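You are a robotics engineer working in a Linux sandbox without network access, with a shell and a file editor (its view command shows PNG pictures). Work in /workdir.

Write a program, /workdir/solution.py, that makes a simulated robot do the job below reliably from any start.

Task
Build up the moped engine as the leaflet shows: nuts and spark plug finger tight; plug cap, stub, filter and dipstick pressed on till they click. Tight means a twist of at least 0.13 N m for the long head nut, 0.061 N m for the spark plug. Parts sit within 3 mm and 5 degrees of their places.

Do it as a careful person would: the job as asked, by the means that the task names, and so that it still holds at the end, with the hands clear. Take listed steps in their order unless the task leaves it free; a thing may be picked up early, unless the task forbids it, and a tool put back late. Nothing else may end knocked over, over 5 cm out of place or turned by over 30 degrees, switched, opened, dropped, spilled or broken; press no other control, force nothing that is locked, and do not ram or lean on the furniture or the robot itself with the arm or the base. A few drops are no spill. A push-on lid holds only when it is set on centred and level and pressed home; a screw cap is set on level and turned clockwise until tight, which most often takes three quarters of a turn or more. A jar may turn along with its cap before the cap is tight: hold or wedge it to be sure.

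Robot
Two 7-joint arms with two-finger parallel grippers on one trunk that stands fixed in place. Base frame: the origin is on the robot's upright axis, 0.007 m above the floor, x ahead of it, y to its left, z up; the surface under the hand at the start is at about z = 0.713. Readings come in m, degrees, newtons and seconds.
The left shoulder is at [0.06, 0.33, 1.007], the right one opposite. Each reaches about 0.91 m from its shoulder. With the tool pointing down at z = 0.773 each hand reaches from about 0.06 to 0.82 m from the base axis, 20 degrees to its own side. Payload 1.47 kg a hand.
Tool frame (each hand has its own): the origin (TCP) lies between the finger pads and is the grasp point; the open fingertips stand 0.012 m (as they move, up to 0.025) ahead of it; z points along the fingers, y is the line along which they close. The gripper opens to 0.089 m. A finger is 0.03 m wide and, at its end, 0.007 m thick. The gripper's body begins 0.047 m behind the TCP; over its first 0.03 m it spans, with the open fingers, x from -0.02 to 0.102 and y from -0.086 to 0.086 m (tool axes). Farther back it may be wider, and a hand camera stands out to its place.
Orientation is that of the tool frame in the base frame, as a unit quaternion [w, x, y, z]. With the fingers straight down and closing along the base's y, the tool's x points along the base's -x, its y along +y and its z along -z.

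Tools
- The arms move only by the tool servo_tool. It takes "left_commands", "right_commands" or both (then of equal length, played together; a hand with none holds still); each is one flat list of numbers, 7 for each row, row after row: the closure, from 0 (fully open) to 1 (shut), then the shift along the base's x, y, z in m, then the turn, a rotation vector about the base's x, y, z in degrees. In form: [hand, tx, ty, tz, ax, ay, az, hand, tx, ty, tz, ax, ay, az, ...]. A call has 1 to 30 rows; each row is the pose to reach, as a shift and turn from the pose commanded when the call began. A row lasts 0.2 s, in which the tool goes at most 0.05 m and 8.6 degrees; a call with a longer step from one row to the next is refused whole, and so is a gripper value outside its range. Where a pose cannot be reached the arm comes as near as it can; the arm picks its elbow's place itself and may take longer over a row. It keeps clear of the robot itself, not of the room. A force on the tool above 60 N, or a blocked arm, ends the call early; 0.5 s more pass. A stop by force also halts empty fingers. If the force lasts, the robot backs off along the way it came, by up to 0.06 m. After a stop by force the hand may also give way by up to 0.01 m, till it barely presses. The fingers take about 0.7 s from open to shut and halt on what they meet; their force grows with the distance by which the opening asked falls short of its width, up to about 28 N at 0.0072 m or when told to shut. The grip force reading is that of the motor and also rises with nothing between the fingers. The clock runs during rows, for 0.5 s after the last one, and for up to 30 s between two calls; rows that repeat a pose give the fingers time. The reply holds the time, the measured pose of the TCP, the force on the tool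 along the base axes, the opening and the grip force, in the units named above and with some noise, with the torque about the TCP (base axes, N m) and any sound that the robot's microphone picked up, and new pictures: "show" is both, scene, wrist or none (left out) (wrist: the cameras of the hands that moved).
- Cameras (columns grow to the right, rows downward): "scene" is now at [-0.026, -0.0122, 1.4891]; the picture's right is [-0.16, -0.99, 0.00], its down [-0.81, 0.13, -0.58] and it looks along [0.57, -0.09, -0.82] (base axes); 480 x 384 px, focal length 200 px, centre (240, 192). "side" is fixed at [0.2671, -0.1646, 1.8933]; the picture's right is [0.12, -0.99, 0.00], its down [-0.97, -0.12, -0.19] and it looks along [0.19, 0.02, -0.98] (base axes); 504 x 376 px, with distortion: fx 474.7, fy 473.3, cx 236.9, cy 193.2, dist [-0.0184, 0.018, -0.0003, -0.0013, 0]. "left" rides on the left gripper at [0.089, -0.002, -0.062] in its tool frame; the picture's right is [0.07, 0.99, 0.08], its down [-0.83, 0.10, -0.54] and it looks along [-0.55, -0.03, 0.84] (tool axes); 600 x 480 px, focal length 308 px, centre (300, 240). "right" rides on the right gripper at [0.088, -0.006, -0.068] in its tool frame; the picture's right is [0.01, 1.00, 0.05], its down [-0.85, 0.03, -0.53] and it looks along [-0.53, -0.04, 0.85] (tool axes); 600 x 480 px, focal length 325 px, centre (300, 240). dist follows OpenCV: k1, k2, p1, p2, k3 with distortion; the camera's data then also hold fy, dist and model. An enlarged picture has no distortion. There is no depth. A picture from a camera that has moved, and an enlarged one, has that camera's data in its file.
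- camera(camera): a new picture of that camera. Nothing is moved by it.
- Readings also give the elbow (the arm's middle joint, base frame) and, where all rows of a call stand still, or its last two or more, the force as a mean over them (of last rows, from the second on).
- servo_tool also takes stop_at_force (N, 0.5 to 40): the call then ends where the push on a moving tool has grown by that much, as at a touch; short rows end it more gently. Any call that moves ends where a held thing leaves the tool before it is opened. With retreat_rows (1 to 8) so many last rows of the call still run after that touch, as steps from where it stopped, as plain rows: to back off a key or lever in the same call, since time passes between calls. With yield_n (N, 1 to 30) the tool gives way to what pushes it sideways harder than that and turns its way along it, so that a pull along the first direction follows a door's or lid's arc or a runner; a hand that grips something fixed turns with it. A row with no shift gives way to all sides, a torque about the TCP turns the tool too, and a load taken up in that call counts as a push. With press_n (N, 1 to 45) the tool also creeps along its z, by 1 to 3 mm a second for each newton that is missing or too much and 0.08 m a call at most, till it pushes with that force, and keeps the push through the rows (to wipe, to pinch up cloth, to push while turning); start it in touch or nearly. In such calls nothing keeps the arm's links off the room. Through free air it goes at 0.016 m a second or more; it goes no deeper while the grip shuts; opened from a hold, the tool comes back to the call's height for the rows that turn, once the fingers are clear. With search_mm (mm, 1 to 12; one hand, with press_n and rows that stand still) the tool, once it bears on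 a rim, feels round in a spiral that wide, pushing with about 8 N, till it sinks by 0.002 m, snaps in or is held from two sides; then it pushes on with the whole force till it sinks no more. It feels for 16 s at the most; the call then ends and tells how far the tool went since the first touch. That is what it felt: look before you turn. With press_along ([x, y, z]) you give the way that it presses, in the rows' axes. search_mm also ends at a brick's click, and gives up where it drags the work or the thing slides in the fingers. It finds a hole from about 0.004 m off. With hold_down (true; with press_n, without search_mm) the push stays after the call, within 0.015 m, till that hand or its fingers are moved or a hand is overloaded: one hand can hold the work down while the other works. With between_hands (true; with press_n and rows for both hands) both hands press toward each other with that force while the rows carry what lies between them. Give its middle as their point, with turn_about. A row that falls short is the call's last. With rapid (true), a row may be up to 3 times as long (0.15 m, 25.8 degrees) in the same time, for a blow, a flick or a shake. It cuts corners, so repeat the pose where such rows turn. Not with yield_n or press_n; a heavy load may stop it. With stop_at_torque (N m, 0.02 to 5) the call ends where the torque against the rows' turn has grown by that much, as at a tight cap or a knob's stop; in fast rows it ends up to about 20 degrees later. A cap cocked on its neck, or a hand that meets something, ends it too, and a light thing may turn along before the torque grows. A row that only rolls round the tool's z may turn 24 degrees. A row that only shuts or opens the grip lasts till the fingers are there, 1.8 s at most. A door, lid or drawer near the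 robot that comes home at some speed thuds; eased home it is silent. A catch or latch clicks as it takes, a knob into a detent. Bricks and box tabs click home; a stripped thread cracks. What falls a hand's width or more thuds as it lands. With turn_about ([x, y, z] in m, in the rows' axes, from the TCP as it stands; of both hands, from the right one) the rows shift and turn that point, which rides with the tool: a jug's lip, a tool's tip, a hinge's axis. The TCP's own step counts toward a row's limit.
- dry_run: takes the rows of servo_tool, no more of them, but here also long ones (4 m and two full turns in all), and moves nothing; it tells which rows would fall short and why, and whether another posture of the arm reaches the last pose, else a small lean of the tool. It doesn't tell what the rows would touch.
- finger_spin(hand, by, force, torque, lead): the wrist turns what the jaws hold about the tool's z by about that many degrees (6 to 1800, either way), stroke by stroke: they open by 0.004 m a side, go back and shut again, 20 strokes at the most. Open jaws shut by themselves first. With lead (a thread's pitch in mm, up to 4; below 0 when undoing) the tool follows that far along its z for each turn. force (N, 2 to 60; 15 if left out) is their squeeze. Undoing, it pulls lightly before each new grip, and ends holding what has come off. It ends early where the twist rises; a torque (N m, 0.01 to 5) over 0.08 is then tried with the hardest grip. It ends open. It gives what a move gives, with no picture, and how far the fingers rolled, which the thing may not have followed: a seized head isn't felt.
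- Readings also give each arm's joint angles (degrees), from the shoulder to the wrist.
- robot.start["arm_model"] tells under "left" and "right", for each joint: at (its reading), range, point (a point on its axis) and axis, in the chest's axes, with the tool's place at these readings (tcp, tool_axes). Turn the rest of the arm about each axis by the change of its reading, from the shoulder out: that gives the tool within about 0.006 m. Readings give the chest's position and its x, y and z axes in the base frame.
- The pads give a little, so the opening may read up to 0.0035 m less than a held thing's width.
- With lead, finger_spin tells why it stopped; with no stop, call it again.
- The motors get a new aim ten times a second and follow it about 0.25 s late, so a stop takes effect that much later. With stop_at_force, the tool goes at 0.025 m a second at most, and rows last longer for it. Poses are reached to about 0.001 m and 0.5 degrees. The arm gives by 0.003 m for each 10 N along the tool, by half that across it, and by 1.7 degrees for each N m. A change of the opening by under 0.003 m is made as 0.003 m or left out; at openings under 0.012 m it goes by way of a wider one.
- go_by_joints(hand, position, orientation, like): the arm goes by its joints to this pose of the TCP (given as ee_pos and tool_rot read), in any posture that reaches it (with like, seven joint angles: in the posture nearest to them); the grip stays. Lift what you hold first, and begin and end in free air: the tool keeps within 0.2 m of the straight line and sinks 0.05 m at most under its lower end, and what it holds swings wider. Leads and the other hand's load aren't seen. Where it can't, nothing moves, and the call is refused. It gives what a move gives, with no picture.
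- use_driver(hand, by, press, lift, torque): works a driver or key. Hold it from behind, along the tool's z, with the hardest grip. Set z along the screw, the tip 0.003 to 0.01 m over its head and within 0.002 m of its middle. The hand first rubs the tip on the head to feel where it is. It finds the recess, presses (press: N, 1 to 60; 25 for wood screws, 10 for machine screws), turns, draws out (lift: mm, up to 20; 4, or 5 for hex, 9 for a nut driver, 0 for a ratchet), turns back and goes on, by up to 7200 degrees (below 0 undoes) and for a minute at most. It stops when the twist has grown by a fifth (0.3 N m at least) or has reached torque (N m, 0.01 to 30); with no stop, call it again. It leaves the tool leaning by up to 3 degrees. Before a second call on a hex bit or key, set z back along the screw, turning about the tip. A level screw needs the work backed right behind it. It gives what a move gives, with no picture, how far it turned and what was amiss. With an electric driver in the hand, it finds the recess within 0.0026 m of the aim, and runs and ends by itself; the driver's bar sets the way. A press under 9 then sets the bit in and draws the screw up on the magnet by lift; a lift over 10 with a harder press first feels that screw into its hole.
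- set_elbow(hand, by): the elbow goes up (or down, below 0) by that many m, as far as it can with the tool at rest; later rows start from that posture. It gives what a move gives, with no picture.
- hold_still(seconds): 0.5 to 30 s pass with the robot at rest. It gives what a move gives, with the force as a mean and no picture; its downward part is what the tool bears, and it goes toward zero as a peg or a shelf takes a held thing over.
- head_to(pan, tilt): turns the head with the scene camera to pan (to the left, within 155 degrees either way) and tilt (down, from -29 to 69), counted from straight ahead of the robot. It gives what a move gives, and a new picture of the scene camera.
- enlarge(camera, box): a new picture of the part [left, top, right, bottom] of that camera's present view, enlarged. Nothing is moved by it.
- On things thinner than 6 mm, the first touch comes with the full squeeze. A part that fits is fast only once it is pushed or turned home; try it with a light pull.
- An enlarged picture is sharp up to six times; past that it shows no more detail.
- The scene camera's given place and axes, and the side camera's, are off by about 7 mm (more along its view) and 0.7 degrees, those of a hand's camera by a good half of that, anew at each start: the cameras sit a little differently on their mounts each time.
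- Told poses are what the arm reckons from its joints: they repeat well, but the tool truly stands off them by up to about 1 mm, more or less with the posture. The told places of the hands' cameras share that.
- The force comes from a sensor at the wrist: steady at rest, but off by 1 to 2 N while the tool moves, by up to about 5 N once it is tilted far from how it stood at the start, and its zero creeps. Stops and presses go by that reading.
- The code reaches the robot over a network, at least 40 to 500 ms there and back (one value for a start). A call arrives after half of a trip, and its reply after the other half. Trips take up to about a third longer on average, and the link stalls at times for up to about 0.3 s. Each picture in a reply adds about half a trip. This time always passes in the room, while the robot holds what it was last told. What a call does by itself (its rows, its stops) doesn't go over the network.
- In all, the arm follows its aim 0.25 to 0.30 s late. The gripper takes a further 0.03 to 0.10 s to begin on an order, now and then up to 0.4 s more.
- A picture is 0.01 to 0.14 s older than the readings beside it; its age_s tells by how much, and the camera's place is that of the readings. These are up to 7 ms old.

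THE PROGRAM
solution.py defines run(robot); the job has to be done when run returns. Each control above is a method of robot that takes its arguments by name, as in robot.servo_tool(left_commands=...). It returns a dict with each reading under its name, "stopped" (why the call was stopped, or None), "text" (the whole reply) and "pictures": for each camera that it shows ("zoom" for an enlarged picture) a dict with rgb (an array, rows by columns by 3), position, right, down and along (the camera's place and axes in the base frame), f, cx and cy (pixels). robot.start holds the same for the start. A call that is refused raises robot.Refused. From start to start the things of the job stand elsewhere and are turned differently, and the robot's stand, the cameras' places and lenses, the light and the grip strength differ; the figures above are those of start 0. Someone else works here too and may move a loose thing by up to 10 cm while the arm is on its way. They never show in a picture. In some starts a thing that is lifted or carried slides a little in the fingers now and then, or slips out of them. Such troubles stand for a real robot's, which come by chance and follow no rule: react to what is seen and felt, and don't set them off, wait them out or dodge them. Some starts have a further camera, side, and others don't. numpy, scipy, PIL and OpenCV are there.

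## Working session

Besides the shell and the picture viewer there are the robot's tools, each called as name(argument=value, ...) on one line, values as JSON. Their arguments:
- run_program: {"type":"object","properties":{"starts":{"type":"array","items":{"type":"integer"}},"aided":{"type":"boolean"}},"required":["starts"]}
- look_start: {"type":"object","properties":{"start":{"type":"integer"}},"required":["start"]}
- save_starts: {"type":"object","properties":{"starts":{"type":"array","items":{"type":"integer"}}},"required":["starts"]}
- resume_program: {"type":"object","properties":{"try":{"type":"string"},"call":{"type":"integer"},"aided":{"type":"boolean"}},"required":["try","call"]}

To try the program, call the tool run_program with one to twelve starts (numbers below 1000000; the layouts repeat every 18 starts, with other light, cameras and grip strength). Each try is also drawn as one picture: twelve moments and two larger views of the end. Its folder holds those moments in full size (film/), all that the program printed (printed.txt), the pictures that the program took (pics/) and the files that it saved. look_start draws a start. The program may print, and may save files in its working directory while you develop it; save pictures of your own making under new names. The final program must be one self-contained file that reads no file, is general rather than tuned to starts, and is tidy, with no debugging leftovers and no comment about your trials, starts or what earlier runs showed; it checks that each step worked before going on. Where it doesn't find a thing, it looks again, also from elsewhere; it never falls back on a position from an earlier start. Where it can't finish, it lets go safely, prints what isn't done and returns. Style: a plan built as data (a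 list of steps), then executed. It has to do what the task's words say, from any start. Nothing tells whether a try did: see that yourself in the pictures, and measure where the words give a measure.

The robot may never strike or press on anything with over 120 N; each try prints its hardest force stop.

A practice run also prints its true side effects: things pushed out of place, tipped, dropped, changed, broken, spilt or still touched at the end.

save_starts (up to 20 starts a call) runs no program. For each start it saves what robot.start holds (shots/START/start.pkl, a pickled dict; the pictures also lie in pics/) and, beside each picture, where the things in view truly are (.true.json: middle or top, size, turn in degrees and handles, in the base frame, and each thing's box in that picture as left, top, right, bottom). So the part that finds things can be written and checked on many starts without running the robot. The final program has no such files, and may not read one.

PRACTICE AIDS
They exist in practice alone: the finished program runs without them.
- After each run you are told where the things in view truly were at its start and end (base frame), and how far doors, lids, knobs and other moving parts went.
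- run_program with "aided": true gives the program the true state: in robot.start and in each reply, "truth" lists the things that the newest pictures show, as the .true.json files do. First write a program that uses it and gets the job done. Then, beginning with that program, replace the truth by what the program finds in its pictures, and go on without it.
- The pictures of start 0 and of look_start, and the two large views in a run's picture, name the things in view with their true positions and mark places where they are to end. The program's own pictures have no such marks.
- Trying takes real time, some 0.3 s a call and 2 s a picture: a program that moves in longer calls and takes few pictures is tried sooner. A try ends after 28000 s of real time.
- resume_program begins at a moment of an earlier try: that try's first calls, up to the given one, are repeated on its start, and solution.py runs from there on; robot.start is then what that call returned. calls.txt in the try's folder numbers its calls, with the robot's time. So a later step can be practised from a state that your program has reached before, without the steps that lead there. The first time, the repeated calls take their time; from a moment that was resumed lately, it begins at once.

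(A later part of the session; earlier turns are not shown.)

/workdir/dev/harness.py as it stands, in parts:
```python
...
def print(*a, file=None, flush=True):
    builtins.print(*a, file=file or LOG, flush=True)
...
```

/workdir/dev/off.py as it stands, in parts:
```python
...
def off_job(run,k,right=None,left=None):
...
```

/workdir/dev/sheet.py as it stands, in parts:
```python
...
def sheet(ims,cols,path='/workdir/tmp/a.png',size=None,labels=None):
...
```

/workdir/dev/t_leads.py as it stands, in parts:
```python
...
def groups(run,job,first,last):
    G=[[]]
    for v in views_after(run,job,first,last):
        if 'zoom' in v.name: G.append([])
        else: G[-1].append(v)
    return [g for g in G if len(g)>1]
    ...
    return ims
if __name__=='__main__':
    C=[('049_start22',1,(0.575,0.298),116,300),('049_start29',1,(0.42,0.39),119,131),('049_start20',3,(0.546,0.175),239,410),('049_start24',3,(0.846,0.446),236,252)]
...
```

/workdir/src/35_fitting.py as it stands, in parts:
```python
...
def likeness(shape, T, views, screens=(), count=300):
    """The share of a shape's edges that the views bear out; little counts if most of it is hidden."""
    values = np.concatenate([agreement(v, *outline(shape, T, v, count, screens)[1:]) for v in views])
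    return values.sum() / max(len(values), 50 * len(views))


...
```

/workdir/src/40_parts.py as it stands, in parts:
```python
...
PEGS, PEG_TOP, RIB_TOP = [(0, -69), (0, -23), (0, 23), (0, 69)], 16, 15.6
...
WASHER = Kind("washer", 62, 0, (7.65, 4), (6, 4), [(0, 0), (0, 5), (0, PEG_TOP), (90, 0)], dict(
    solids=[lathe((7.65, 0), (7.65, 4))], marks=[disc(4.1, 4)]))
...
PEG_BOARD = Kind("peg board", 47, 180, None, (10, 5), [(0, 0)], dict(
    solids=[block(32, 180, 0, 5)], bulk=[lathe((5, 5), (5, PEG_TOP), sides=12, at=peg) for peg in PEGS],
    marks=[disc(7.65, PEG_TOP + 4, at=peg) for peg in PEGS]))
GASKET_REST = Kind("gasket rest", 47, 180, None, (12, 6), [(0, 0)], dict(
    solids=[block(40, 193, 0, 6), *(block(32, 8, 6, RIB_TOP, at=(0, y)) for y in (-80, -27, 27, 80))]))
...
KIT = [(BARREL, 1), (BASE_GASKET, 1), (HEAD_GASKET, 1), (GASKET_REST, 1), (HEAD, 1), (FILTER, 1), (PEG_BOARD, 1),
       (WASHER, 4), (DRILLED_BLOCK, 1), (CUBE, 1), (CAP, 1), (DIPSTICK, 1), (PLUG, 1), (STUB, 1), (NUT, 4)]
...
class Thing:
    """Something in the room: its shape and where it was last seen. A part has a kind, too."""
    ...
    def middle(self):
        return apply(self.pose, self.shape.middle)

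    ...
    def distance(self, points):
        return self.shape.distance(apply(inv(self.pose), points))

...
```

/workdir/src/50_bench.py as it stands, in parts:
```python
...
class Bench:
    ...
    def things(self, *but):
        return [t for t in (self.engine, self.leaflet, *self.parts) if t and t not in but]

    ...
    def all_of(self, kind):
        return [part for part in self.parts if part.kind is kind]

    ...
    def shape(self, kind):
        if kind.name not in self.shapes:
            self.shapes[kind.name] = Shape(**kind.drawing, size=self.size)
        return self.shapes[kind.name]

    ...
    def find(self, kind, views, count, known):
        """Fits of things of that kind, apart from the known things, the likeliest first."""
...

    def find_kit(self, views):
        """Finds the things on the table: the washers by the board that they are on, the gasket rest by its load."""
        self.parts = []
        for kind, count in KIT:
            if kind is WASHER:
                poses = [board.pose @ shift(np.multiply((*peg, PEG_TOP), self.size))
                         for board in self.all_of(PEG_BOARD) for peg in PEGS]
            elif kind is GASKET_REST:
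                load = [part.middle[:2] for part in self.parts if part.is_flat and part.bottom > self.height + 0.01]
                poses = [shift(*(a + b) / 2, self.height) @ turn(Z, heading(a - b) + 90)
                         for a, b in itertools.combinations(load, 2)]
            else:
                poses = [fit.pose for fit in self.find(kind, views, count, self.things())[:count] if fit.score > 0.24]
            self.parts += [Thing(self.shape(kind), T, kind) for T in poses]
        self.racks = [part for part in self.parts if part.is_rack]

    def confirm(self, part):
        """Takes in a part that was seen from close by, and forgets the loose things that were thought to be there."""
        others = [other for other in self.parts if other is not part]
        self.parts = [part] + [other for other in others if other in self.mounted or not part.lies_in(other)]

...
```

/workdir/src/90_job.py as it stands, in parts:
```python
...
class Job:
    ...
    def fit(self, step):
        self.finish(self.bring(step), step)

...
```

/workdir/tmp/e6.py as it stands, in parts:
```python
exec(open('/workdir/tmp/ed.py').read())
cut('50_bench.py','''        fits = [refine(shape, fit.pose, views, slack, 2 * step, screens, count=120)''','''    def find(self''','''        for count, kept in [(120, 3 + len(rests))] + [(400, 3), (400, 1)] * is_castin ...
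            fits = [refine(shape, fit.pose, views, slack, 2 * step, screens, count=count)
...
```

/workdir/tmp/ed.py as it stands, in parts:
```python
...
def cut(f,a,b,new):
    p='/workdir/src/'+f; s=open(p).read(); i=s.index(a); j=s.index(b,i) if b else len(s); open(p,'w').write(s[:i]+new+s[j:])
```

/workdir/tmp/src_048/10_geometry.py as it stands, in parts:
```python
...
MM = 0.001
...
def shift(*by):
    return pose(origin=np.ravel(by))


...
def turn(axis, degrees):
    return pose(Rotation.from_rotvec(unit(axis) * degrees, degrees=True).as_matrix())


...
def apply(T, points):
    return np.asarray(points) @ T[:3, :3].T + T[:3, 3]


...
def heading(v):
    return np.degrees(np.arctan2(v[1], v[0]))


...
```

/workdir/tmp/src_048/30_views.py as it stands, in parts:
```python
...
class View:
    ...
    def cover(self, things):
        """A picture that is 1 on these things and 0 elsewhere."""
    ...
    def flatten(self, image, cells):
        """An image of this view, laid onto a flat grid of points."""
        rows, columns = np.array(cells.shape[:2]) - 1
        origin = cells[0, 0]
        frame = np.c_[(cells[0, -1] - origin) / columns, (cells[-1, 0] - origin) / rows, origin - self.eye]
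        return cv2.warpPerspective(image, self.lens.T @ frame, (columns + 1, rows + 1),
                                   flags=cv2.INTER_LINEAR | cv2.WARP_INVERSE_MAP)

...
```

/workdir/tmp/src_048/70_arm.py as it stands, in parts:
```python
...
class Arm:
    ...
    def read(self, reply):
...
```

```bash
cd /workdir && cat > tmp/e7.py <<'EOF'
exec(open('/workdir/tmp/ed.py').read())
cut('50_bench.py','    def find_kit(','    def confirm(','''    def implied(self, kind, views):
        """Poses that follow from things found before: the washers' from their board, the gasket rest's from its load."""
        if kind is WASHER:
            pegs = [board.pose @ shift(np.multiply((*peg, PEG_TOP), self.size))
                    for board in self.all_of(PEG_BOARD) for peg in PEGS]
            return sorted(pegs, key=lambda T: -likeness(self.shape(kind), T, views, self.fixtures))
        load = [part.middle[:2] for part in self.things(*self.fixtures)
                if kind is GASKET_REST and part.is_flat and part.bottom > self.height + 0.01]
        return [shift(*(a + b) / 2, self.height) @ turn(Z, heading(a - b) + 90)
                for a, b in itertools.combinations(load, 2)]

    def find_kit(self, views):
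        """Finds anew all the things that are loose on the table."""
        self.parts = list(self.mounted)
        for kind, count in KIT:
            count -= len(self.all_of(kind))
            poses = (self.implied(kind, views)
                     or [fit.pose for fit in self.find(kind, views, count, self.things()) if fit.score > 0.24])
            self.parts += [Thing(self.shape(kind), T, kind) for T in poses[:count]]
        self.racks = [part for part in self.parts if part.is_rack]

''')
EOF
python tmp/e7.py; cat > dev/t_rekit.py <<'EOF'
exec(open('/workdir/dev/t_leads.py').read().split("if __name__")[0])
def plan_view(b,views):
    cells=b.cells(1.5*MM)+0.01*Z; tot=0;w=1e-3
    for v in views:
        m=v.flatten((1-v.cover(v.screens+b.fixtures)).astype(np.float32),cells)*((cells-v.eye)@v.camera[:3,2]>0); tot=tot+v.flatten(v.smooth,cells)*m[...,None]; w=w+m
    im=np.ascontiguousarray((1.5*tot/w[...,None]).clip(0,255).astype('u1'))
    for p in b.things(*b.fixtures):
        c=(apply(inv(b.table.pose)@p.pose,p.shape.corners)[:,:2]+(.35,.6))/1.5e-3
        cv2.polylines(im,[cv2.convexHull(c[:,::-1].astype(np.int32))],True,(0,255,0)); cv2.putText(im,p.kind.name.split()[-1][:5],tuple(c[:,::-1].max(0).astype(int).tolist()),0,.4,(255,255,0))
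    return im
def job_at(run,k):
    job=off_job(run,k); b=job.bench
    b.mounted=[p for p in b.mounted if p.bottom>b.height+.05]; b.parts=[p for p in b.parts if p in b.mounted or b.engine.distance(p.middle[None])[0]>0]; return job
if __name__=='__main__':
    ims=[]
    for run,k,first in eval(sys.argv[1]):
        job=job_at(run,k); b=job.bench; views=[g for g in groups(run,job,first,first+250) if len(g)>12][0]
        t=time.time(); b.find_kit(views); print(run,views[0].name,len(views),round(time.time()-t),len(b.parts)); ims.append(plan_view(b,views))
    sheet(ims,2,size=(800,467))
EOF
grep -h "^STEP 1[256]" runs/050_start{19,23,25,26}/log.txt | cut -c1-34 | tr '\n' ';'; OMP_NUM_THREADS=1 python dev/t_rekit.py "[('050_start25',16,1330),('050_start26',16,1700),('050_start23',12,900),('050_start19',15,1350)]"
```

```text
STEP 12 spark plug call 865 t 1806;STEP 15 dipstick call 1309 t 2817.;STEP 16 air filter call 1524 t 323;STEP 12 spark plug call 937 t 1788;STEP 15 dipstick call 1570 t 2904.;STEP 16 air filter call 1778 t 325;STEP 12 spark plug call 765 t 1486;STEP 15 dipstick call 1162 t 2216.;STEP 16 air filter call 1269 t 240;STEP 12 spark plug call 911 t 2014;STEP 15 dipstick call 1394 t 3173.;STEP 16 air filter call 1512 t 341;050_start25 1392_right 16 42 20
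050_start26 1743_right 19 35 20Traceback (most recent call last):
  File "/workdir/dev/t_rekit.py", line 17, in <module>
    job=job_at(run,k); b=job.bench; views=[g for g in groups(run,job,first,first+250) if len(g)>12][0]
  File "/workdir/dev/t_rekit.py", line 12, in job_at
    job=off_job(run,k); b=job.bench
  File "<string>", line 7, in off_job
FileNotFoundError: [Errno 2] No such file or directory: '/workdir/runs/050_start23/state_12.pkl'
```

View /workdir/tmp/a.png

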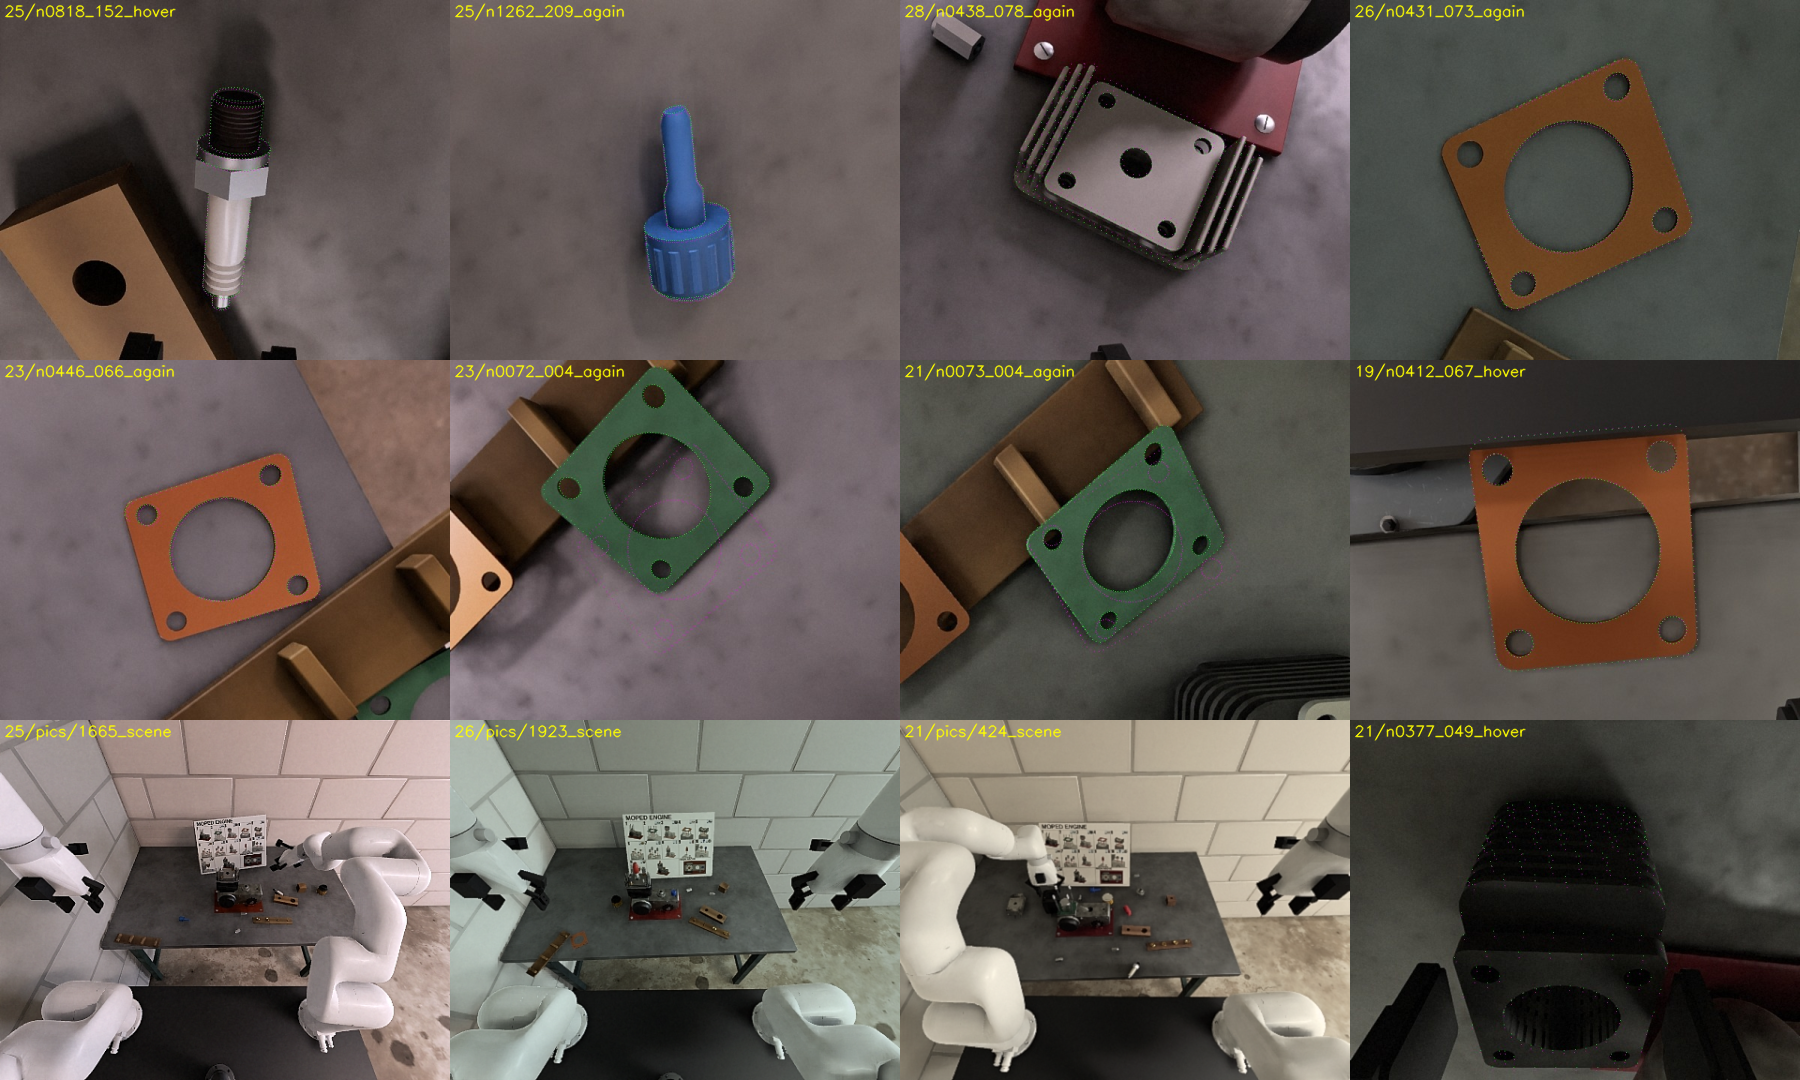

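```bash
cd /workdir && ls && wc -l src/*.py && cat src/90_job.py
```

```text
data
dev
pics
runs
shots
solution.py
src
start0
tmp
    72 src/10_geometry.py
   121 src/20_shapes.py
   169 src/30_views.py
    96 src/35_fitting.py
   141 src/40_parts.py
   317 src/50_bench.py
   137 src/60_body.py
   300 src/70_arm.py
    42 src/80_plan.py
   603 src/90_job.py
  1998 total
# ---------------------------------------------------------------- doing the job

def hand_pose(yaw, lean):
    """Fingers down, then leaning with the camera on the upper side if the lean is positive."""
    return turn(Z, yaw) @ turn(Y, lean) @ DOWN


def grasp_pose(lean, width, depth):
    """The tool pose with the origin amid the pads, whose lowest corner is then that far below it."""
    slope, side = np.tan(np.radians(abs(lean))) + 1e-9, np.copysign(1, lean)
    chord = -depth * slope, min(depth / slope, 2 * HALF_FINGER * np.hypot(1, slope) - depth * slope)
    corner = side * np.mean(chord), 0, -depth
    return shift(corner) @ hand_pose(0, lean) @ shift(side * HALF_FINGER, 0, -fingertip(width))


def awkwardness(grasp, part, place):
    """Grows as the hand leans, both where it takes the part and where it puts it."""
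    return (angle((place @ inv(part.pose) @ grasp)[:3, 2], -Z) ** 2 + angle(grasp[:3, 2], -Z) ** 2 / 2) / 80 ** 2


def pick_way(grasp):
    return [grasp @ shift(-by * Z) for by in (0.06, 0.025, 0.003)] + [raised(grasp, 0.004)]


class Job:
    def __init__(self, robot):
        self.robot, self.bench = robot, Bench()
        self.arms = right, left = [Arm(robot, self.bench, name) for name in ("right", "left")]
        right.other, left.other = left, right
        self.last, self.setbacks, self.rest, self.searched = right, 0, None, []

    def easiest(self, costs):
        """The index of the least cost. After a setback it is a fairly low one, so that the next try differs."""
        costs = costs + min(0.15 * self.setbacks, 0.5) * CHANCE.random(np.shape(costs))
        if not np.isfinite(costs).any():
            raise Trouble("there is no room for a hand")
        return np.unravel_index(costs.argmin(), costs.shape)

    def turn_to(self, arm):
        arm.other.park()
        self.last = arm
        return arm

    def go(self, ways, gap, but=(), extra=0):
        """Takes a hand, so far open, to the start of the easiest of the ways. Returns its arm and the way's number."""
        which, k = self.easiest([arm.costs(ways, gap, but) + extra for arm in self.arms])
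        arm = self.turn_to(self.arms[which])
        arm.travel(*ways[k])
        arm.set_gap(gap)
        return arm, k

    # ---- finding the parts

    def overview(self):
        picture = self.robot.head_to(pan=0, tilt=52)["pictures"]["scene"]
        return View(picture, told_pose(picture))

    def sweep(self, arm):
        """Views of the table from all round that arm's side; after a setback, from somewhat different places."""
        views, scatter = [], CHANCE.normal(0, (0.03, 0.03, 0, 15, 3), np.shape(SURVEY))
        self.turn_to(arm).set_gap(FULL_GAP)
        for x, y, z, yaw, lean in SURVEY + scatter * (self.setbacks > 0):
            options = [[shift(x, arm.side * (y - by), z) @ hand_pose(arm.side * yaw, lean)] for by in (0, 0.07, 0.14)]
            costs = arm.costs(options, FULL_GAP) + (0, 0.1, 0.2)
            if np.isfinite(costs.min()):
                arm.travel(*options[costs.argmin()])
                views.append(arm.look())
        arm.park()
        return views

    def feel_engine(self):
        """How much higher than it was seen the crankcase's top is felt to be."""
        spot = apply(self.bench.engine.pose, np.multiply((*BARE_CASE, CASE_TOP), self.bench.size)) + fingertip(0) * Z
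        ways = [[shift(spot + by * Z) @ hand_pose(yaw, 0) for by in (0.05, 0.009)] for yaw in range(0, 360, 30)]
        arm, k = self.go(ways, 0)
        arm.move(ways[k][1])
        touched = arm.feel(raised(ways[k][1], -0.018), 3, 0.004)
        error = arm.tool[2, 3] - spot[2]
        print("  felt engine", round(error / MM, 1))  #D
        arm.move(ways[k][0])
        if not touched:
            raise Trouble("the engine is not where it seemed to be")
        return error

    def survey(self):
        """Finds the table, the engine and the kit, and trues up the hand cameras on the way."""
        bench, spots = self.bench, []
        bench.find_table(self.overview())
        bench.keep_above(220)
        for arm in self.arms:
            arm.park()
        overview = self.overview()
        bench.find_table(overview)
        sweeps = {arm: self.sweep(arm) for arm in self.arms}
        for arm, own in sweeps.items():
            correction, seen = calibrate(own)
            arm.adjust(own, correction)
            spots += list(seen)
        views = sum(sweeps.values(), [])
        bench.find_engine(views, np.array(spots))
        bench.find_leaflet(overview, views)
        bench.keep_above(75)
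        bench.lift(self.feel_engine())
        for arm, own in sweeps.items():
            print("  camera off", round(bench.height_error(own) / MM, 1))  #D
            arm.adjust(own, shift(bench.height_error(own) * Z))
            arm.ground = np.median([bench.ground(view) for view in own], 0)
        bench.find_table(overview, views)
        bench.find_kit(views)
        bench.unexplored = []

    def view_of(self, part):
        """Takes a hand to where its camera sees the part from close by."""
        poses = [shift(part.middle) @ hand_pose(yaw, lean) @ shift(-0.02, 0, -distance)
                 for distance in (0.13, 0.22) for lean in (20, 0, 40) for yaw in range(0, 360, 30)]
        return self.view_from(poses, np.repeat([0, 0.1, 0.1, 0.2, 0.3, 0.3], 12), part)

    def view_from(self, poses, costs, part):
        """A view of the part from the easiest of the tool poses from which nothing hides it."""
        points = apply(part.pose, part.shape.corners[::5])
        hidden = [np.any([t.hides(points, apply(T, self.last.eye), -MM) for t in self.bench.things(part)], 0).mean()
                  for T in poses]
        arm = self.go([[T] for T in poses], 0.06, extra=costs + 3 * np.array(hidden))[0]
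        return arm.look(part.middle + grid(*[part.shape.radius + 0.01] * 2))

    def inspect(self, part):
        """Looks at a part from close by, from two sides if in doubt, and corrects its pose. Tells if it is there."""
        bench, kind, views, level = self.bench, part.kind, [self.view_of(part)], part.bottom - self.bench.height
        rests = [resting(part.shape, part.pose, level)]
        fit = bench.recognise(kind, part.middle, views, rests, 8 * MM, bench.fixtures, (3, 3, 0, 0, 0, 8))
        note("locate", part, fit, views)  #D
        if fit.score < 0.55 or self.setbacks or self.searched:
            beside = [self.last.tool @ shift(by * Y) for by in (-0.08, 0.08, -0.04, 0.04)]
            views.append(self.view_from(beside, (0, 0, 0.5, 0.5), part))
            levels = np.unique(np.maximum(level + np.arange(-10, 11, 5) * MM, 0))
            rests += [resting(part.shape, turned, z) for tilt in sorted({tilt for tilt, _ in kind.rests})
                      for turned in attitudes(kind, tilt) for z in levels]
            reach = max(15 * MM, part.shape.radius / 2)
            fit = bench.recognise(kind, part.middle, views, rests, reach, bench.fixtures, (3, 3, 2, 4, 4, 8))
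            note("again", part, fit, views)  #D
            print("  lies", round(angle(fit.pose[:3, 2], Z), 1), round((Thing(part.shape, fit.pose).bottom - bench.height) / MM, 1))  #D
        part.pose = fit.pose
        if part.bottom < bench.height + 2 * MM:
            part.pose = raised(part.pose, bench.height - part.bottom)
        return fit.score > 0.56 - 0.012 * self.setbacks

    def look_round(self, arm):
        """Whole views from above where the hand is."""
        views, place = [], np.r_[arm.tool[:2, 3], self.bench.height]
        for lean in (35, 10, -5):
            options = [[shift(place) @ hand_pose(yaw, lean) @ shift(-0.3 * Z)] for yaw in range(0, 360, 30)]
            with suppress(Trouble):
                views.append(self.go(options, FULL_GAP)[0].look())
        return views

    def leads(self, kind):
        """What may be a loose part of that kind: one that is known, then what views from near and far suggest."""
        def promise(fit):
            return fit.score * 0.6 ** sum(norm(fit.pose[:3, 3] - place) < 0.015 for place in self.searched)

        bench = self.bench
        yield from [part for part in bench.all_of(kind) if part not in bench.mounted][:1]
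        for look in (lambda: self.look_round(self.last), lambda: sum(map(self.sweep, self.arms), [])):
            views, trusted = look(), bench.fixtures if self.setbacks % 3 == 2 else bench.things()
            fits = bench.find(kind, views, 2, trusted) if views else []
            print("  leads", [(round(f.score, 2), f.pose[:3, 3].round(3)) for f in fits[:3]])  #D
            for fit in sorted((fit for fit in fits if fit.score > 0.2), key=promise, reverse=True)[:3]:
                self.searched.append(fit.pose[:3, 3])
                bench.parts.append(Thing(bench.shape(kind), fit.pose, kind))
                yield bench.parts[-1]

    def locate(self, kind):
        """A loose part of that kind, just seen from close by."""
        for part in self.leads(kind):
            try:
                is_there = self.inspect(part)
            finally:
                self.bench.parts.remove(part)
            if is_there:
                self.bench.confirm(part)
                return part
        raise Trouble(f"no {kind.name} is to be seen")

    # ---- taking and putting

    def seat(self, step):
        return self.bench.engine.pose @ shift(np.multiply(step.seat, self.bench.size))

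    def height(self, part, step):
        """How far the part is above its seat, in mm of the nominal size."""
        return (part.pose - self.seat(step))[2, 3] / self.bench.size

    def seat_way(self, step, tool):
        """The way to a tool pose that holds the part in its seat; it begins where the camera sees past the part."""
        size = self.bench.size
        clear, loose = (step.mouth - step.seat[2]) * size, step.loose * size
        away = unit(np.maximum(tool[:3, :3] @ (-0.85, 0, -0.53), (-1, -1, 0)))
        way = [raised(tool, by) for by in (clear + 0.025, clear, (clear + loose) / 2, loose)]
        return [shift(0.075 * away) @ way[0], *way] if step.hold.width > 50 else way

    def grasps(self, part, hold):
        """Families of tool poses that grip the part where it rests; those of one family hold it alike."""
        size, floor, frame, stands = self.bench.size, self.bench.height, np.eye(4), part.tilt < 25
        if stands:
            frame, families = pose(part.pose[:3, :3]), [range(0, 360, part.kind.period or 15)]
        else:
            families = heading(part.pose[:, 2 if part.tilt < 150 else 0]) + np.array([[0], [180]])
        ends = (0, -26, 26) if part.is_flat and part.bottom < floor + 8 * MM else (0,)
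        leans = [lean for lean in (0, 10, 20, 30, 42, 54, -10, -20, -30) if abs(lean) <= hold.lean or not stands]
        for z, lean in itertools.product(hold.heights, leans):
            point = apply(part.pose, z * size * Z)
            depth = hold.depth * size if part.is_flat else min(hold.depth * size, point[2] - floor - 0.5 * MM)
            grasps = [shift(x * size * X) @ grasp_pose(lean, hold.width * size, depth) for x in ends]
            if not stands and lean > 25 and point[2] > floor + 13 * MM:
                grasps.append(hand_pose(0, lean) @ shift((4 * MM - fingertip(hold.width * size)) * Z))
            for yaws, grasp in itertools.product(families, grasps):
                yield [shift(point) @ frame @ turn(Z, yaw + hold.skew) @ grasp for yaw in yaws]

    def choose(self, part, hold, places, way, lean_cost):
        """The easiest way to take the part to one of the places: its cost, the arm, the grasp and the place."""
        width, families = hold.width * self.bench.size, np.array(list(self.grasps(part, hold)))
        grasps, options = families.reshape(-1, 4, 4), [(np.finfo(float).max, None, None, None)]
        for arm in self.arms:
            picks = arm.costs([pick_way(grasp) for grasp in grasps], width + OPENING, [part])
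            picks[self.bench.crowding(carried(grasps, arm.hand(width)), [part]).max(1) > 1.35] = np.inf
            picks[[(part.distance(hand[:, :3]) < hand[:, 3] - 2 * MM).any()
                   for hand in carried(grasps, arm.hand(width + OPENING))]] = np.inf
            for family, pick in zip(families, picks.reshape(len(families), -1)):
                if np.isfinite(pick.min()):
                    grasp = family[self.easiest(pick)[0]]
                    put = arm.costs([way(tool) for tool in places @ inv(part.pose) @ grasp], width + OPENING, [part])
                    cost = lean_cost * awkwardness(grasp, part, places[0]) + pick.min() + put.min()
                    options.append((cost, arm, grasp, places[put.argmin()]))
        return options[self.easiest([option[0] for option in options])[0]]

    def pick(self, arm, part, grasp, hold):
        bench, width = self.bench, hold.width * self.bench.size
        self.turn_to(arm).set_gap(width + OPENING)
        arm.travel(*pick_way(grasp))
        views, screens = [arm.look(part.middle + grid(*[part.shape.radius + 0.005] * 2))], bench.fixtures
        fit = search(part.shape, [part.pose], grid(4 * MM, 0.5 * MM), views, 0.5 * MM, screens, 200)[0]
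        fit = refine(part.shape, fit.pose, views, (2, 2, 0.2, 0, 0, 5), 1.5 * MM, screens)
        note("hover", part, fit, views)  #D
        if fit.score < 0.38:
            raise Trouble(f"the {part.kind.name} has been moved")
        grasp, part.pose = fit.pose @ inv(part.pose) @ grasp, fit.pose
        arm.move(grasp @ shift(-0.03 * Z))
        if not arm.feel(raised(grasp, 3 * MM)):
            reach = (fingertip(width + OPENING) - fingertip(width)) * grasp[2, 2]
            low = Thing(finger_shape(width), grasp).bottom - bench.height
            if arm.feel(raised(grasp, -reach - 3 * MM if 0 < low < MM else 0), 3, 0.008):
                arm.move(raised(arm.tool, reach + 0.5 * MM))
            arm.set_gap(0 if hold.skew else width - SQUEEZE)
            print("  gripped", round(arm.gap / bench.size, 1), ((arm.tool - grasp)[:3, 3] / MM).round(1))  #D
            if (3 * MM if hold.skew else width - 4 * MM) < arm.gap < width + 4 * MM:
                self.rest = part.pose
                arm.take(part)
                arm.grip[1, 3] -= apply(arm.grip, hold.heights[0] * bench.size * Z)[1]
                on_engine = part.bottom > bench.height + 0.05
                if not arm.feel(raised(arm.tool, 0.03 + on_engine * max(bench.engine.top - part.bottom, 0)), 20):
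                    return
            arm.held = None
            arm.set_gap(width + OPENING)
        arm.move(grasp @ shift(-0.06 * Z))
        raise Trouble(f"the fingers did not get the {part.kind.name}")

    def measure_grip(self, arm):
< truncated lines 290-338 >
...costs([self.seat_way(step, T) for T in seats @ handy], gap, [part]).min()
                         for arm in self.arms], 0)
        return places[np.argsort(onward)[:12]]

    def set_aside(self, part, step, seats):
        """Moves a part that lies awkwardly to a handier place; one that has tumbled is turned toward upright."""
        rests = [part.pose]
        if part.tilt > step.hold.lean + 45:
            tilts = sorted({side * tilt for tilt, _ in part.kind.rests for side in (1, -1)}, key=abs)
            rests = [turn(Y, tilt) for tilt in tilts]
            if part.is_squat and part.tilt < 110:
                rests.insert(1, turn(np.cross(part.pose[:3, 2], Z), part.tilt - 45) @ part.pose)
        choices = [self.handy_places(part, step, seats) if angle(rest[2, :3], part.pose[2, :3]) < 8
                   else self.bench.free_places(part, rest)[:36] for rest in rests]
        for places, hold in itertools.product(choices, (step.hold, *self.makeshift_holds(part, step.hold))):
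            cost, arm, grasp, _ = self.choose(part, hold, places, pick_way, 0.6)
            if arm:
                print("  aside", round(angle(places[0][:3, 2], Z)), hold.skew, round(cost, 2), arm.name, round(angle(grasp[:3, 2], -Z)))  #D
                self.pick(arm, part, grasp, hold)
                return self.put_down(arm, places)
        raise Trouble(f"there is no room to grip the {part.kind.name}")

    def drag_to_edge(self, part):
        """Drags a gasket that lies too flat to be gripped, with a fingertip on each side of its bore."""
        gap, (lanes, costs) = 44 * self.bench.size, self.bench.lanes(part)
        over = part.top - self.bench.height + 4 * MM
        ways = [raised(lane @ hand_pose(yaw, 0), fingertip(gap) + over) for lane in lanes for yaw in range(0, 360, 90)]
        arm, k = self.go([[raised(way[0], 0.05), *way] for way in ways], gap, [part], np.repeat(costs, 4))
        print("  drag", costs[k // 4].round(2), ways[k][::2, :2, 3].round(3).tolist())  #D
        arm.feel(raised(ways[k][0], -over - 2 * MM), speed=0.012)
        for goal in ways[k][1:]:
            arm.check(arm.straight(raised(goal, (arm.aim - goal)[2, 3]), 0.04, press_n=5))
            print("  dragged", ((raised(arm.tool, over) - goal)[:3, 3] / MM).round(1), arm.force.round())  #D
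        part.pose = lanes[k // 4][-1]
        arm.move(raised(arm.tool, 0.05))

    def insert(self, arm, step, turned):
        """Brings the held part over its seat, feels it onto what guides it, slides it down and lets go."""
        bench, part = self.bench, arm.held
        clear, bench.clicked = step.mouth - step.seat[2], False

        def tool(height=0):
            return raised(self.seat(step) @ turned @ inv(arm.grip), height * bench.size)

        def report(tag):  #D
            print("  " + tag, ((part.pose - self.seat(step))[:3, 3] / bench.size).round(1))  #D
        def lower():
            heights = np.arange(step.loose, -4, -0.5)
            hand = np.r_[arm.hand(arm.gap), arm.hand(arm.gap + OPENING)]
            free = bench.crowding(carried(np.array([tool(h) for h in heights]), hand), [part]).max(1) < 0.85
            lowest = heights[max(np.cumprod(free).sum() - 1, 0)]
            arm.move(tool(clear + 20))
            touched = arm.feel(tool(clear + 3)) or arm.feel(tool(lowest), speed=0.012)
            touched = touched or self.height(part, step) > lowest + 1
            report(f"low {lowest} felt")  #D
            if self.measure_grip(arm) and self.height(part, step) > clear - 15:
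                return False
            if touched and clear - 4 < self.height(part, step) < clear + 3.5:
                arm.bear_down(8, 2, search_mm=3)
                report("searched")  #D
            elif touched and step.loose < self.height(part, step) < clear:
                arm.bear_down(step.hold.push, 10, yield_n=2)
                report("pushed")  #D
            astray = norm((part.pose - self.seat(step))[:2, 3])
            return self.height(part, step) < clear - 3 and astray < 4 * MM

        arm.travel(*self.seat_way(step, tool()))
        for attempt in range(4):
            self.measure_grip(arm)
            bench.sight_engine(arm.look(apply(self.seat(step), grid(0.05, 0.05) + clear * bench.size * Z)), arm.name)
            with suppress(Slipped):
                if not lower():
                    arm.move(raised(arm.tool, (clear + 20 - self.height(part, step)) * bench.size))
                    arm.move(self.seat_way(step, tool())[0])
                    continue
            arm.release()
            part.pose = arm.tool @ arm.grip
            arm.move(raised(arm.tool, (clear + 30 - self.height(part, step)) * bench.size))
            return
        raise Trouble(f"the {part.kind.name} does not go on")

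    def bring(self, step):
        """Finds the part and leaves it on what guides it to its seat."""
        turns = np.array([turn(Z, by) for by in range(0, 360, 180 if step.kind.period == 180 else 15)])
        seats = self.seat(step) @ turns
        for tolerable in (0.6 if step.hold.width < 50 and self.setbacks % 3 == 2 else 1.3, 2, 3, 3, 3):
            part = self.locate(step.kind)
            cost, arm, grasp, seat = self.choose(part, step.hold, seats, lambda tool: self.seat_way(step, tool), 1.5)
            print("  plan", arm and (round(cost, 2), arm.name, round(angle(grasp[:3, 2], -Z)), round(angle(grasp[:3, 2], -part.pose[:3, 2]))))  #D
            if cost < tolerable and not (is_casting(part.kind) and part.tilt > 25):
                self.pick(arm, part, grasp, step.hold)
                self.insert(arm, step, inv(self.seat(step)) @ seat)
                return part
            if part.is_flat:
                self.drag_to_edge(part)
            else:
                self.set_aside(part, step, seats)
        raise Trouble(f"the {step.kind.name} cannot be taken to its seat")

    # ---- fastening

    def find_on_seat(self, arm, part, step):
        """Sees where on the way down to its seat the part is."""
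        bench = self.bench
        view = arm.look(apply(self.seat(step), part.shape.middle + grid(0.05, 0.05) + step.loose / 3 * bench.size * Z))
        bench.sight_engine(view, arm.name)
        seat, screens = self.seat(step), bench.fixtures
        poses = [seat @ turn(Z, by) for by in (range(0, 60, 6) if part.kind.period == 60 else [0])]
        heights = np.arange(-4, step.mouth - step.seat[2], 0.5)[:, None, None] * bench.size * Z
        offsets = heights + grid(1.2 * MM, 0.4 * MM, [unit(np.cross(seat[:3, 3] - view.eye, Z))])
        fit = search(part.shape, poses, offsets.reshape(-1, 3), [view], 0.6 * MM, screens, 200)[0]
        fit = refine(part.shape, fit.pose, [view], (0.1, 0.1, 2, 0.5, 0.5, 3), 1.5 * MM, screens)
        if part.kind is WASHER:
            fit = bench.by_colour(part.kind, fit, [view], screens)
        note("after", Thing(part.shape, seat, part.kind), fit, [view], screens=screens)  #D
        if fit.score < 0.27:
            raise Trouble(f"the {part.kind.name} is not on its seat")
        part.pose = fit.pose

    def come_over(self, part, step, height, gap, leans=(0, 15, -15, 30), depth=0.1):
        """Takes a hand over the part. Returns its arm, and the pose with the fingertips that deep past that height."""
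        size, options = self.bench.size, list(itertools.product(range(0, 360, 30), leans, (0.035, 0.012)))
        clear = max(step.mouth - step.seat[2], part.shape.corners[:, 2].max() / size) * size - height * size

        def tool(yaw, lean, by=0):
            tips = raised(self.seat(step), (self.height(part, step) + height) * size + by)
            return tips @ turn(Z, yaw) @ grasp_pose(lean, gap, depth * size)

        ways = [[tool(yaw, lean, by) for by in (clear + room, 0.004)] for yaw, lean, room in options]
        arm, k = self.go(ways, gap, [part], [abs(lean) / 20 - 20 * room for _, lean, room in options])
        self.find_on_seat(arm, part, step)
        return arm, tool(*options[k][:2])

    def slide(self, part, step):
        """Pushes a gasket down the studs with the edges of both fingers, which are level if there is room."""
        size, gaps = self.bench.size, np.tile(step.fasten.gaps, 4) * self.bench.size

        def way(k):
            lean, past_middle = (90, 14 * MM) if k < 4 else (78, 2 * MM)
            down = (self.seat(step) @ shift(1.5 * size * Z) @ hand_pose(90 * k, lean)
                    @ shift(HALF_FINGER, 0, past_middle - fingertip(gaps[k])))
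            return [raised(down, 0.055) @ shift(-0.06 * Z), *(raised(down, by) for by in (0.055, 0.025, 0.002))]

        arm, k = self.go([way(k) for k in range(8)], 0.066, [part], np.repeat([0, 1], 4))
        self.bench.sight_engine(arm.look(), arm.name)
        home = not arm.feel(way(k)[1])
        if home:
            self.bench.sight_engine(arm.look(), arm.name)
            arm.set_gap(gaps[k])
            home = arm.shove(raised(way(k)[-1], -0.002))
            arm.feel(raised(arm.tool, 0.008), 20)
            arm.set_gap(0.066)
            arm.move(way(k)[1])
        arm.move(way(k)[0])
        if not home:
            raise Trouble(f"the {part.kind.name} sticks")

    def push(self, part, step):
        arm, tool = self.come_over(part, step, step.fasten.height, step.fasten.gap * self.bench.size)
        above = arm.tool
        home = arm.shove(raised(tool, -self.height(part, step) * self.bench.size))
        arm.move(above)
        if not home:
            raise Trouble(f"the {part.kind.name} sticks")

    def screw(self, part, step):
        gap = step.hold.width * self.bench.size + OPENING
        arm, tool = self.come_over(part, step, step.fasten.height, gap, leans=[0])
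        above = arm.tool
        arm.move(raised(tool, 0.025))
        stopped = "in the way" if arm.feel(tool) else ""
        for _ in range(4):
            stopped = stopped or arm.call("finger_spin", hand=arm.name, by=1800, lead=step.fasten.pitch,
                                          torque=step.fasten.torque)
        print("  spun", ((arm.tool - tool)[:3, 3] / MM).round(1))  #D
        arm.set_gap(gap)
        arm.move(raised(arm.tool, (above - arm.tool)[2, 3]))
        if "torque asked for" not in stopped:
            raise Trouble(f"the {part.kind.name} is not tight")

    def press(self, part, step):
        """Presses a part home. If it makes no click, it is tried with a pull and then pressed once more."""
        if not self.clicks_home(part, step, FULL_PUSH):
            fast = self.holds_fast(part, step)
            if not self.clicks_home(part, step, FULL_PUSH + 8) and not fast:
                raise Trouble(f"the {part.kind.name} has not clicked")

    def clicks_home(self, part, step, most):
        """Pushes on a part's top, with up to that force, and tells whether it has been heard to click."""
        arm, tool = self.come_over(part, step, step.fasten.height, 0)
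        above = arm.tool
        arm.move(raised(tool, 8 * MM))
        arm.feel(raised(tool, -10 * MM), speed=0.008)
        print("  touched", ((arm.tool - tool)[:3, 3] / MM).round(1), round(angle(tool[:3, 2], -Z)))  #D
        arm.push_till_click(most)
        arm.move(raised(arm.tool, (above - arm.tool)[2, 3]))
        return self.bench.clicked

    def holds_fast(self, part, step):
        """Tries a part with a pull, and sets it straight if it comes along."""
        width = step.hold.width * self.bench.size
        arm, tool = self.come_over(part, step, step.hold.heights[0], width + OPENING, depth=step.hold.depth)
        above = arm.tool
        arm.feel(tool)
        arm.set_gap(width - SQUEEZE)
        arm.straight(raised(tool, 6 * MM), 0.005)
        fast = (arm.tool - tool)[2, 3] < 2 * MM
        print("  pulled", fast, ((arm.tool - tool)[:3, 3] / MM).round(1))  #D
        arm.straight(tool, 0.01)
        arm.set_gap(width + OPENING)
        arm.move(above)
        return fast

    def finish(self, part, step):
        """Fastens the part and makes sure that it is home. What will not slide is left for the next part to push."""
        fasten = {Slide: self.slide, Push: self.push, Screw: self.screw, Press: self.press}.get(type(step.fasten))
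        for tries_left in (3, 2, 1, 0):
            left_to_next = fasten == self.slide and not tries_left
            try:
                if fasten and not left_to_next:
                    fasten(part, step)
                elif tries_left < 3:
                    self.view_of(part)
                self.find_on_seat(self.last, part, step)
                tolerance = 4.2 - 0.5 * tries_left if fasten == self.screw else 6
                if abs(self.height(part, step)) > tolerance and not left_to_next:
                    raise Trouble(f"the {part.kind.name} is not home")
                part.pose = shift(self.seat(step)[:3, 3]) @ turn(Z, heading(part.pose[:, 0]))
                return self.bench.mounted.append(part)
            except Trouble as trouble:
                if not tries_left:
                    raise
                self.setback(trouble)

    # ---- the steps

    def setback(self, trouble):
        """Counts a trouble, and takes an empty hand off what it may touch."""
        print(f"Setback: {trouble}.")
        self.setbacks += 1
        arm = self.last
        if not arm.held and self.bench.crowding(carried(arm.tool[None], arm.hand(arm.gap))).max() > 0:
            with suppress(Trouble):
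                arm.set_gap(arm.gap + 4 * MM)
                arm.straight(raised(arm.tool, 0.06), 0.025)

    def let_go(self):
        """Sets down what a hand may hold: on the bare table if it gets there, else on what is below it."""
        for arm in self.arms:
            if arm.held:
                with suppress(Trouble):
                    self.put_down(arm, self.bench.free_places(arm.held, self.rest))
            if arm.held:
                with suppress(Trouble):
                    above = arm.tool
                    arm.feel(raised(above, self.bench.height - arm.held.bottom))
                    arm.release()
                    arm.move(above)

    def fit(self, step):
        self.finish(self.bring(step), step)

    def persist(self, action, *arguments):
        """Tries an action till it works or has met too many setbacks."""
        self.setbacks, self.searched = 0, []
        while True:
            try:
                return action(*arguments)
            except Trouble as trouble:
                self.setback(trouble)
                self.let_go()
                if self.setbacks >= 14:
                    raise


def run(robot):
    job, steps = Job(robot), list(PLAN)
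    try:
        job.persist(job.survey)
        while steps:
            job.persist(job.fit, steps[0])
            steps.pop(0)
        print("The engine is built up.")
    except Trouble as trouble:
        print(f"Stopped: {trouble}. Not done: {', '.join(step.kind.name for step in steps)}.")
    for arm in (job.last, job.last.other):
        with suppress(Trouble):
            arm.park()
```

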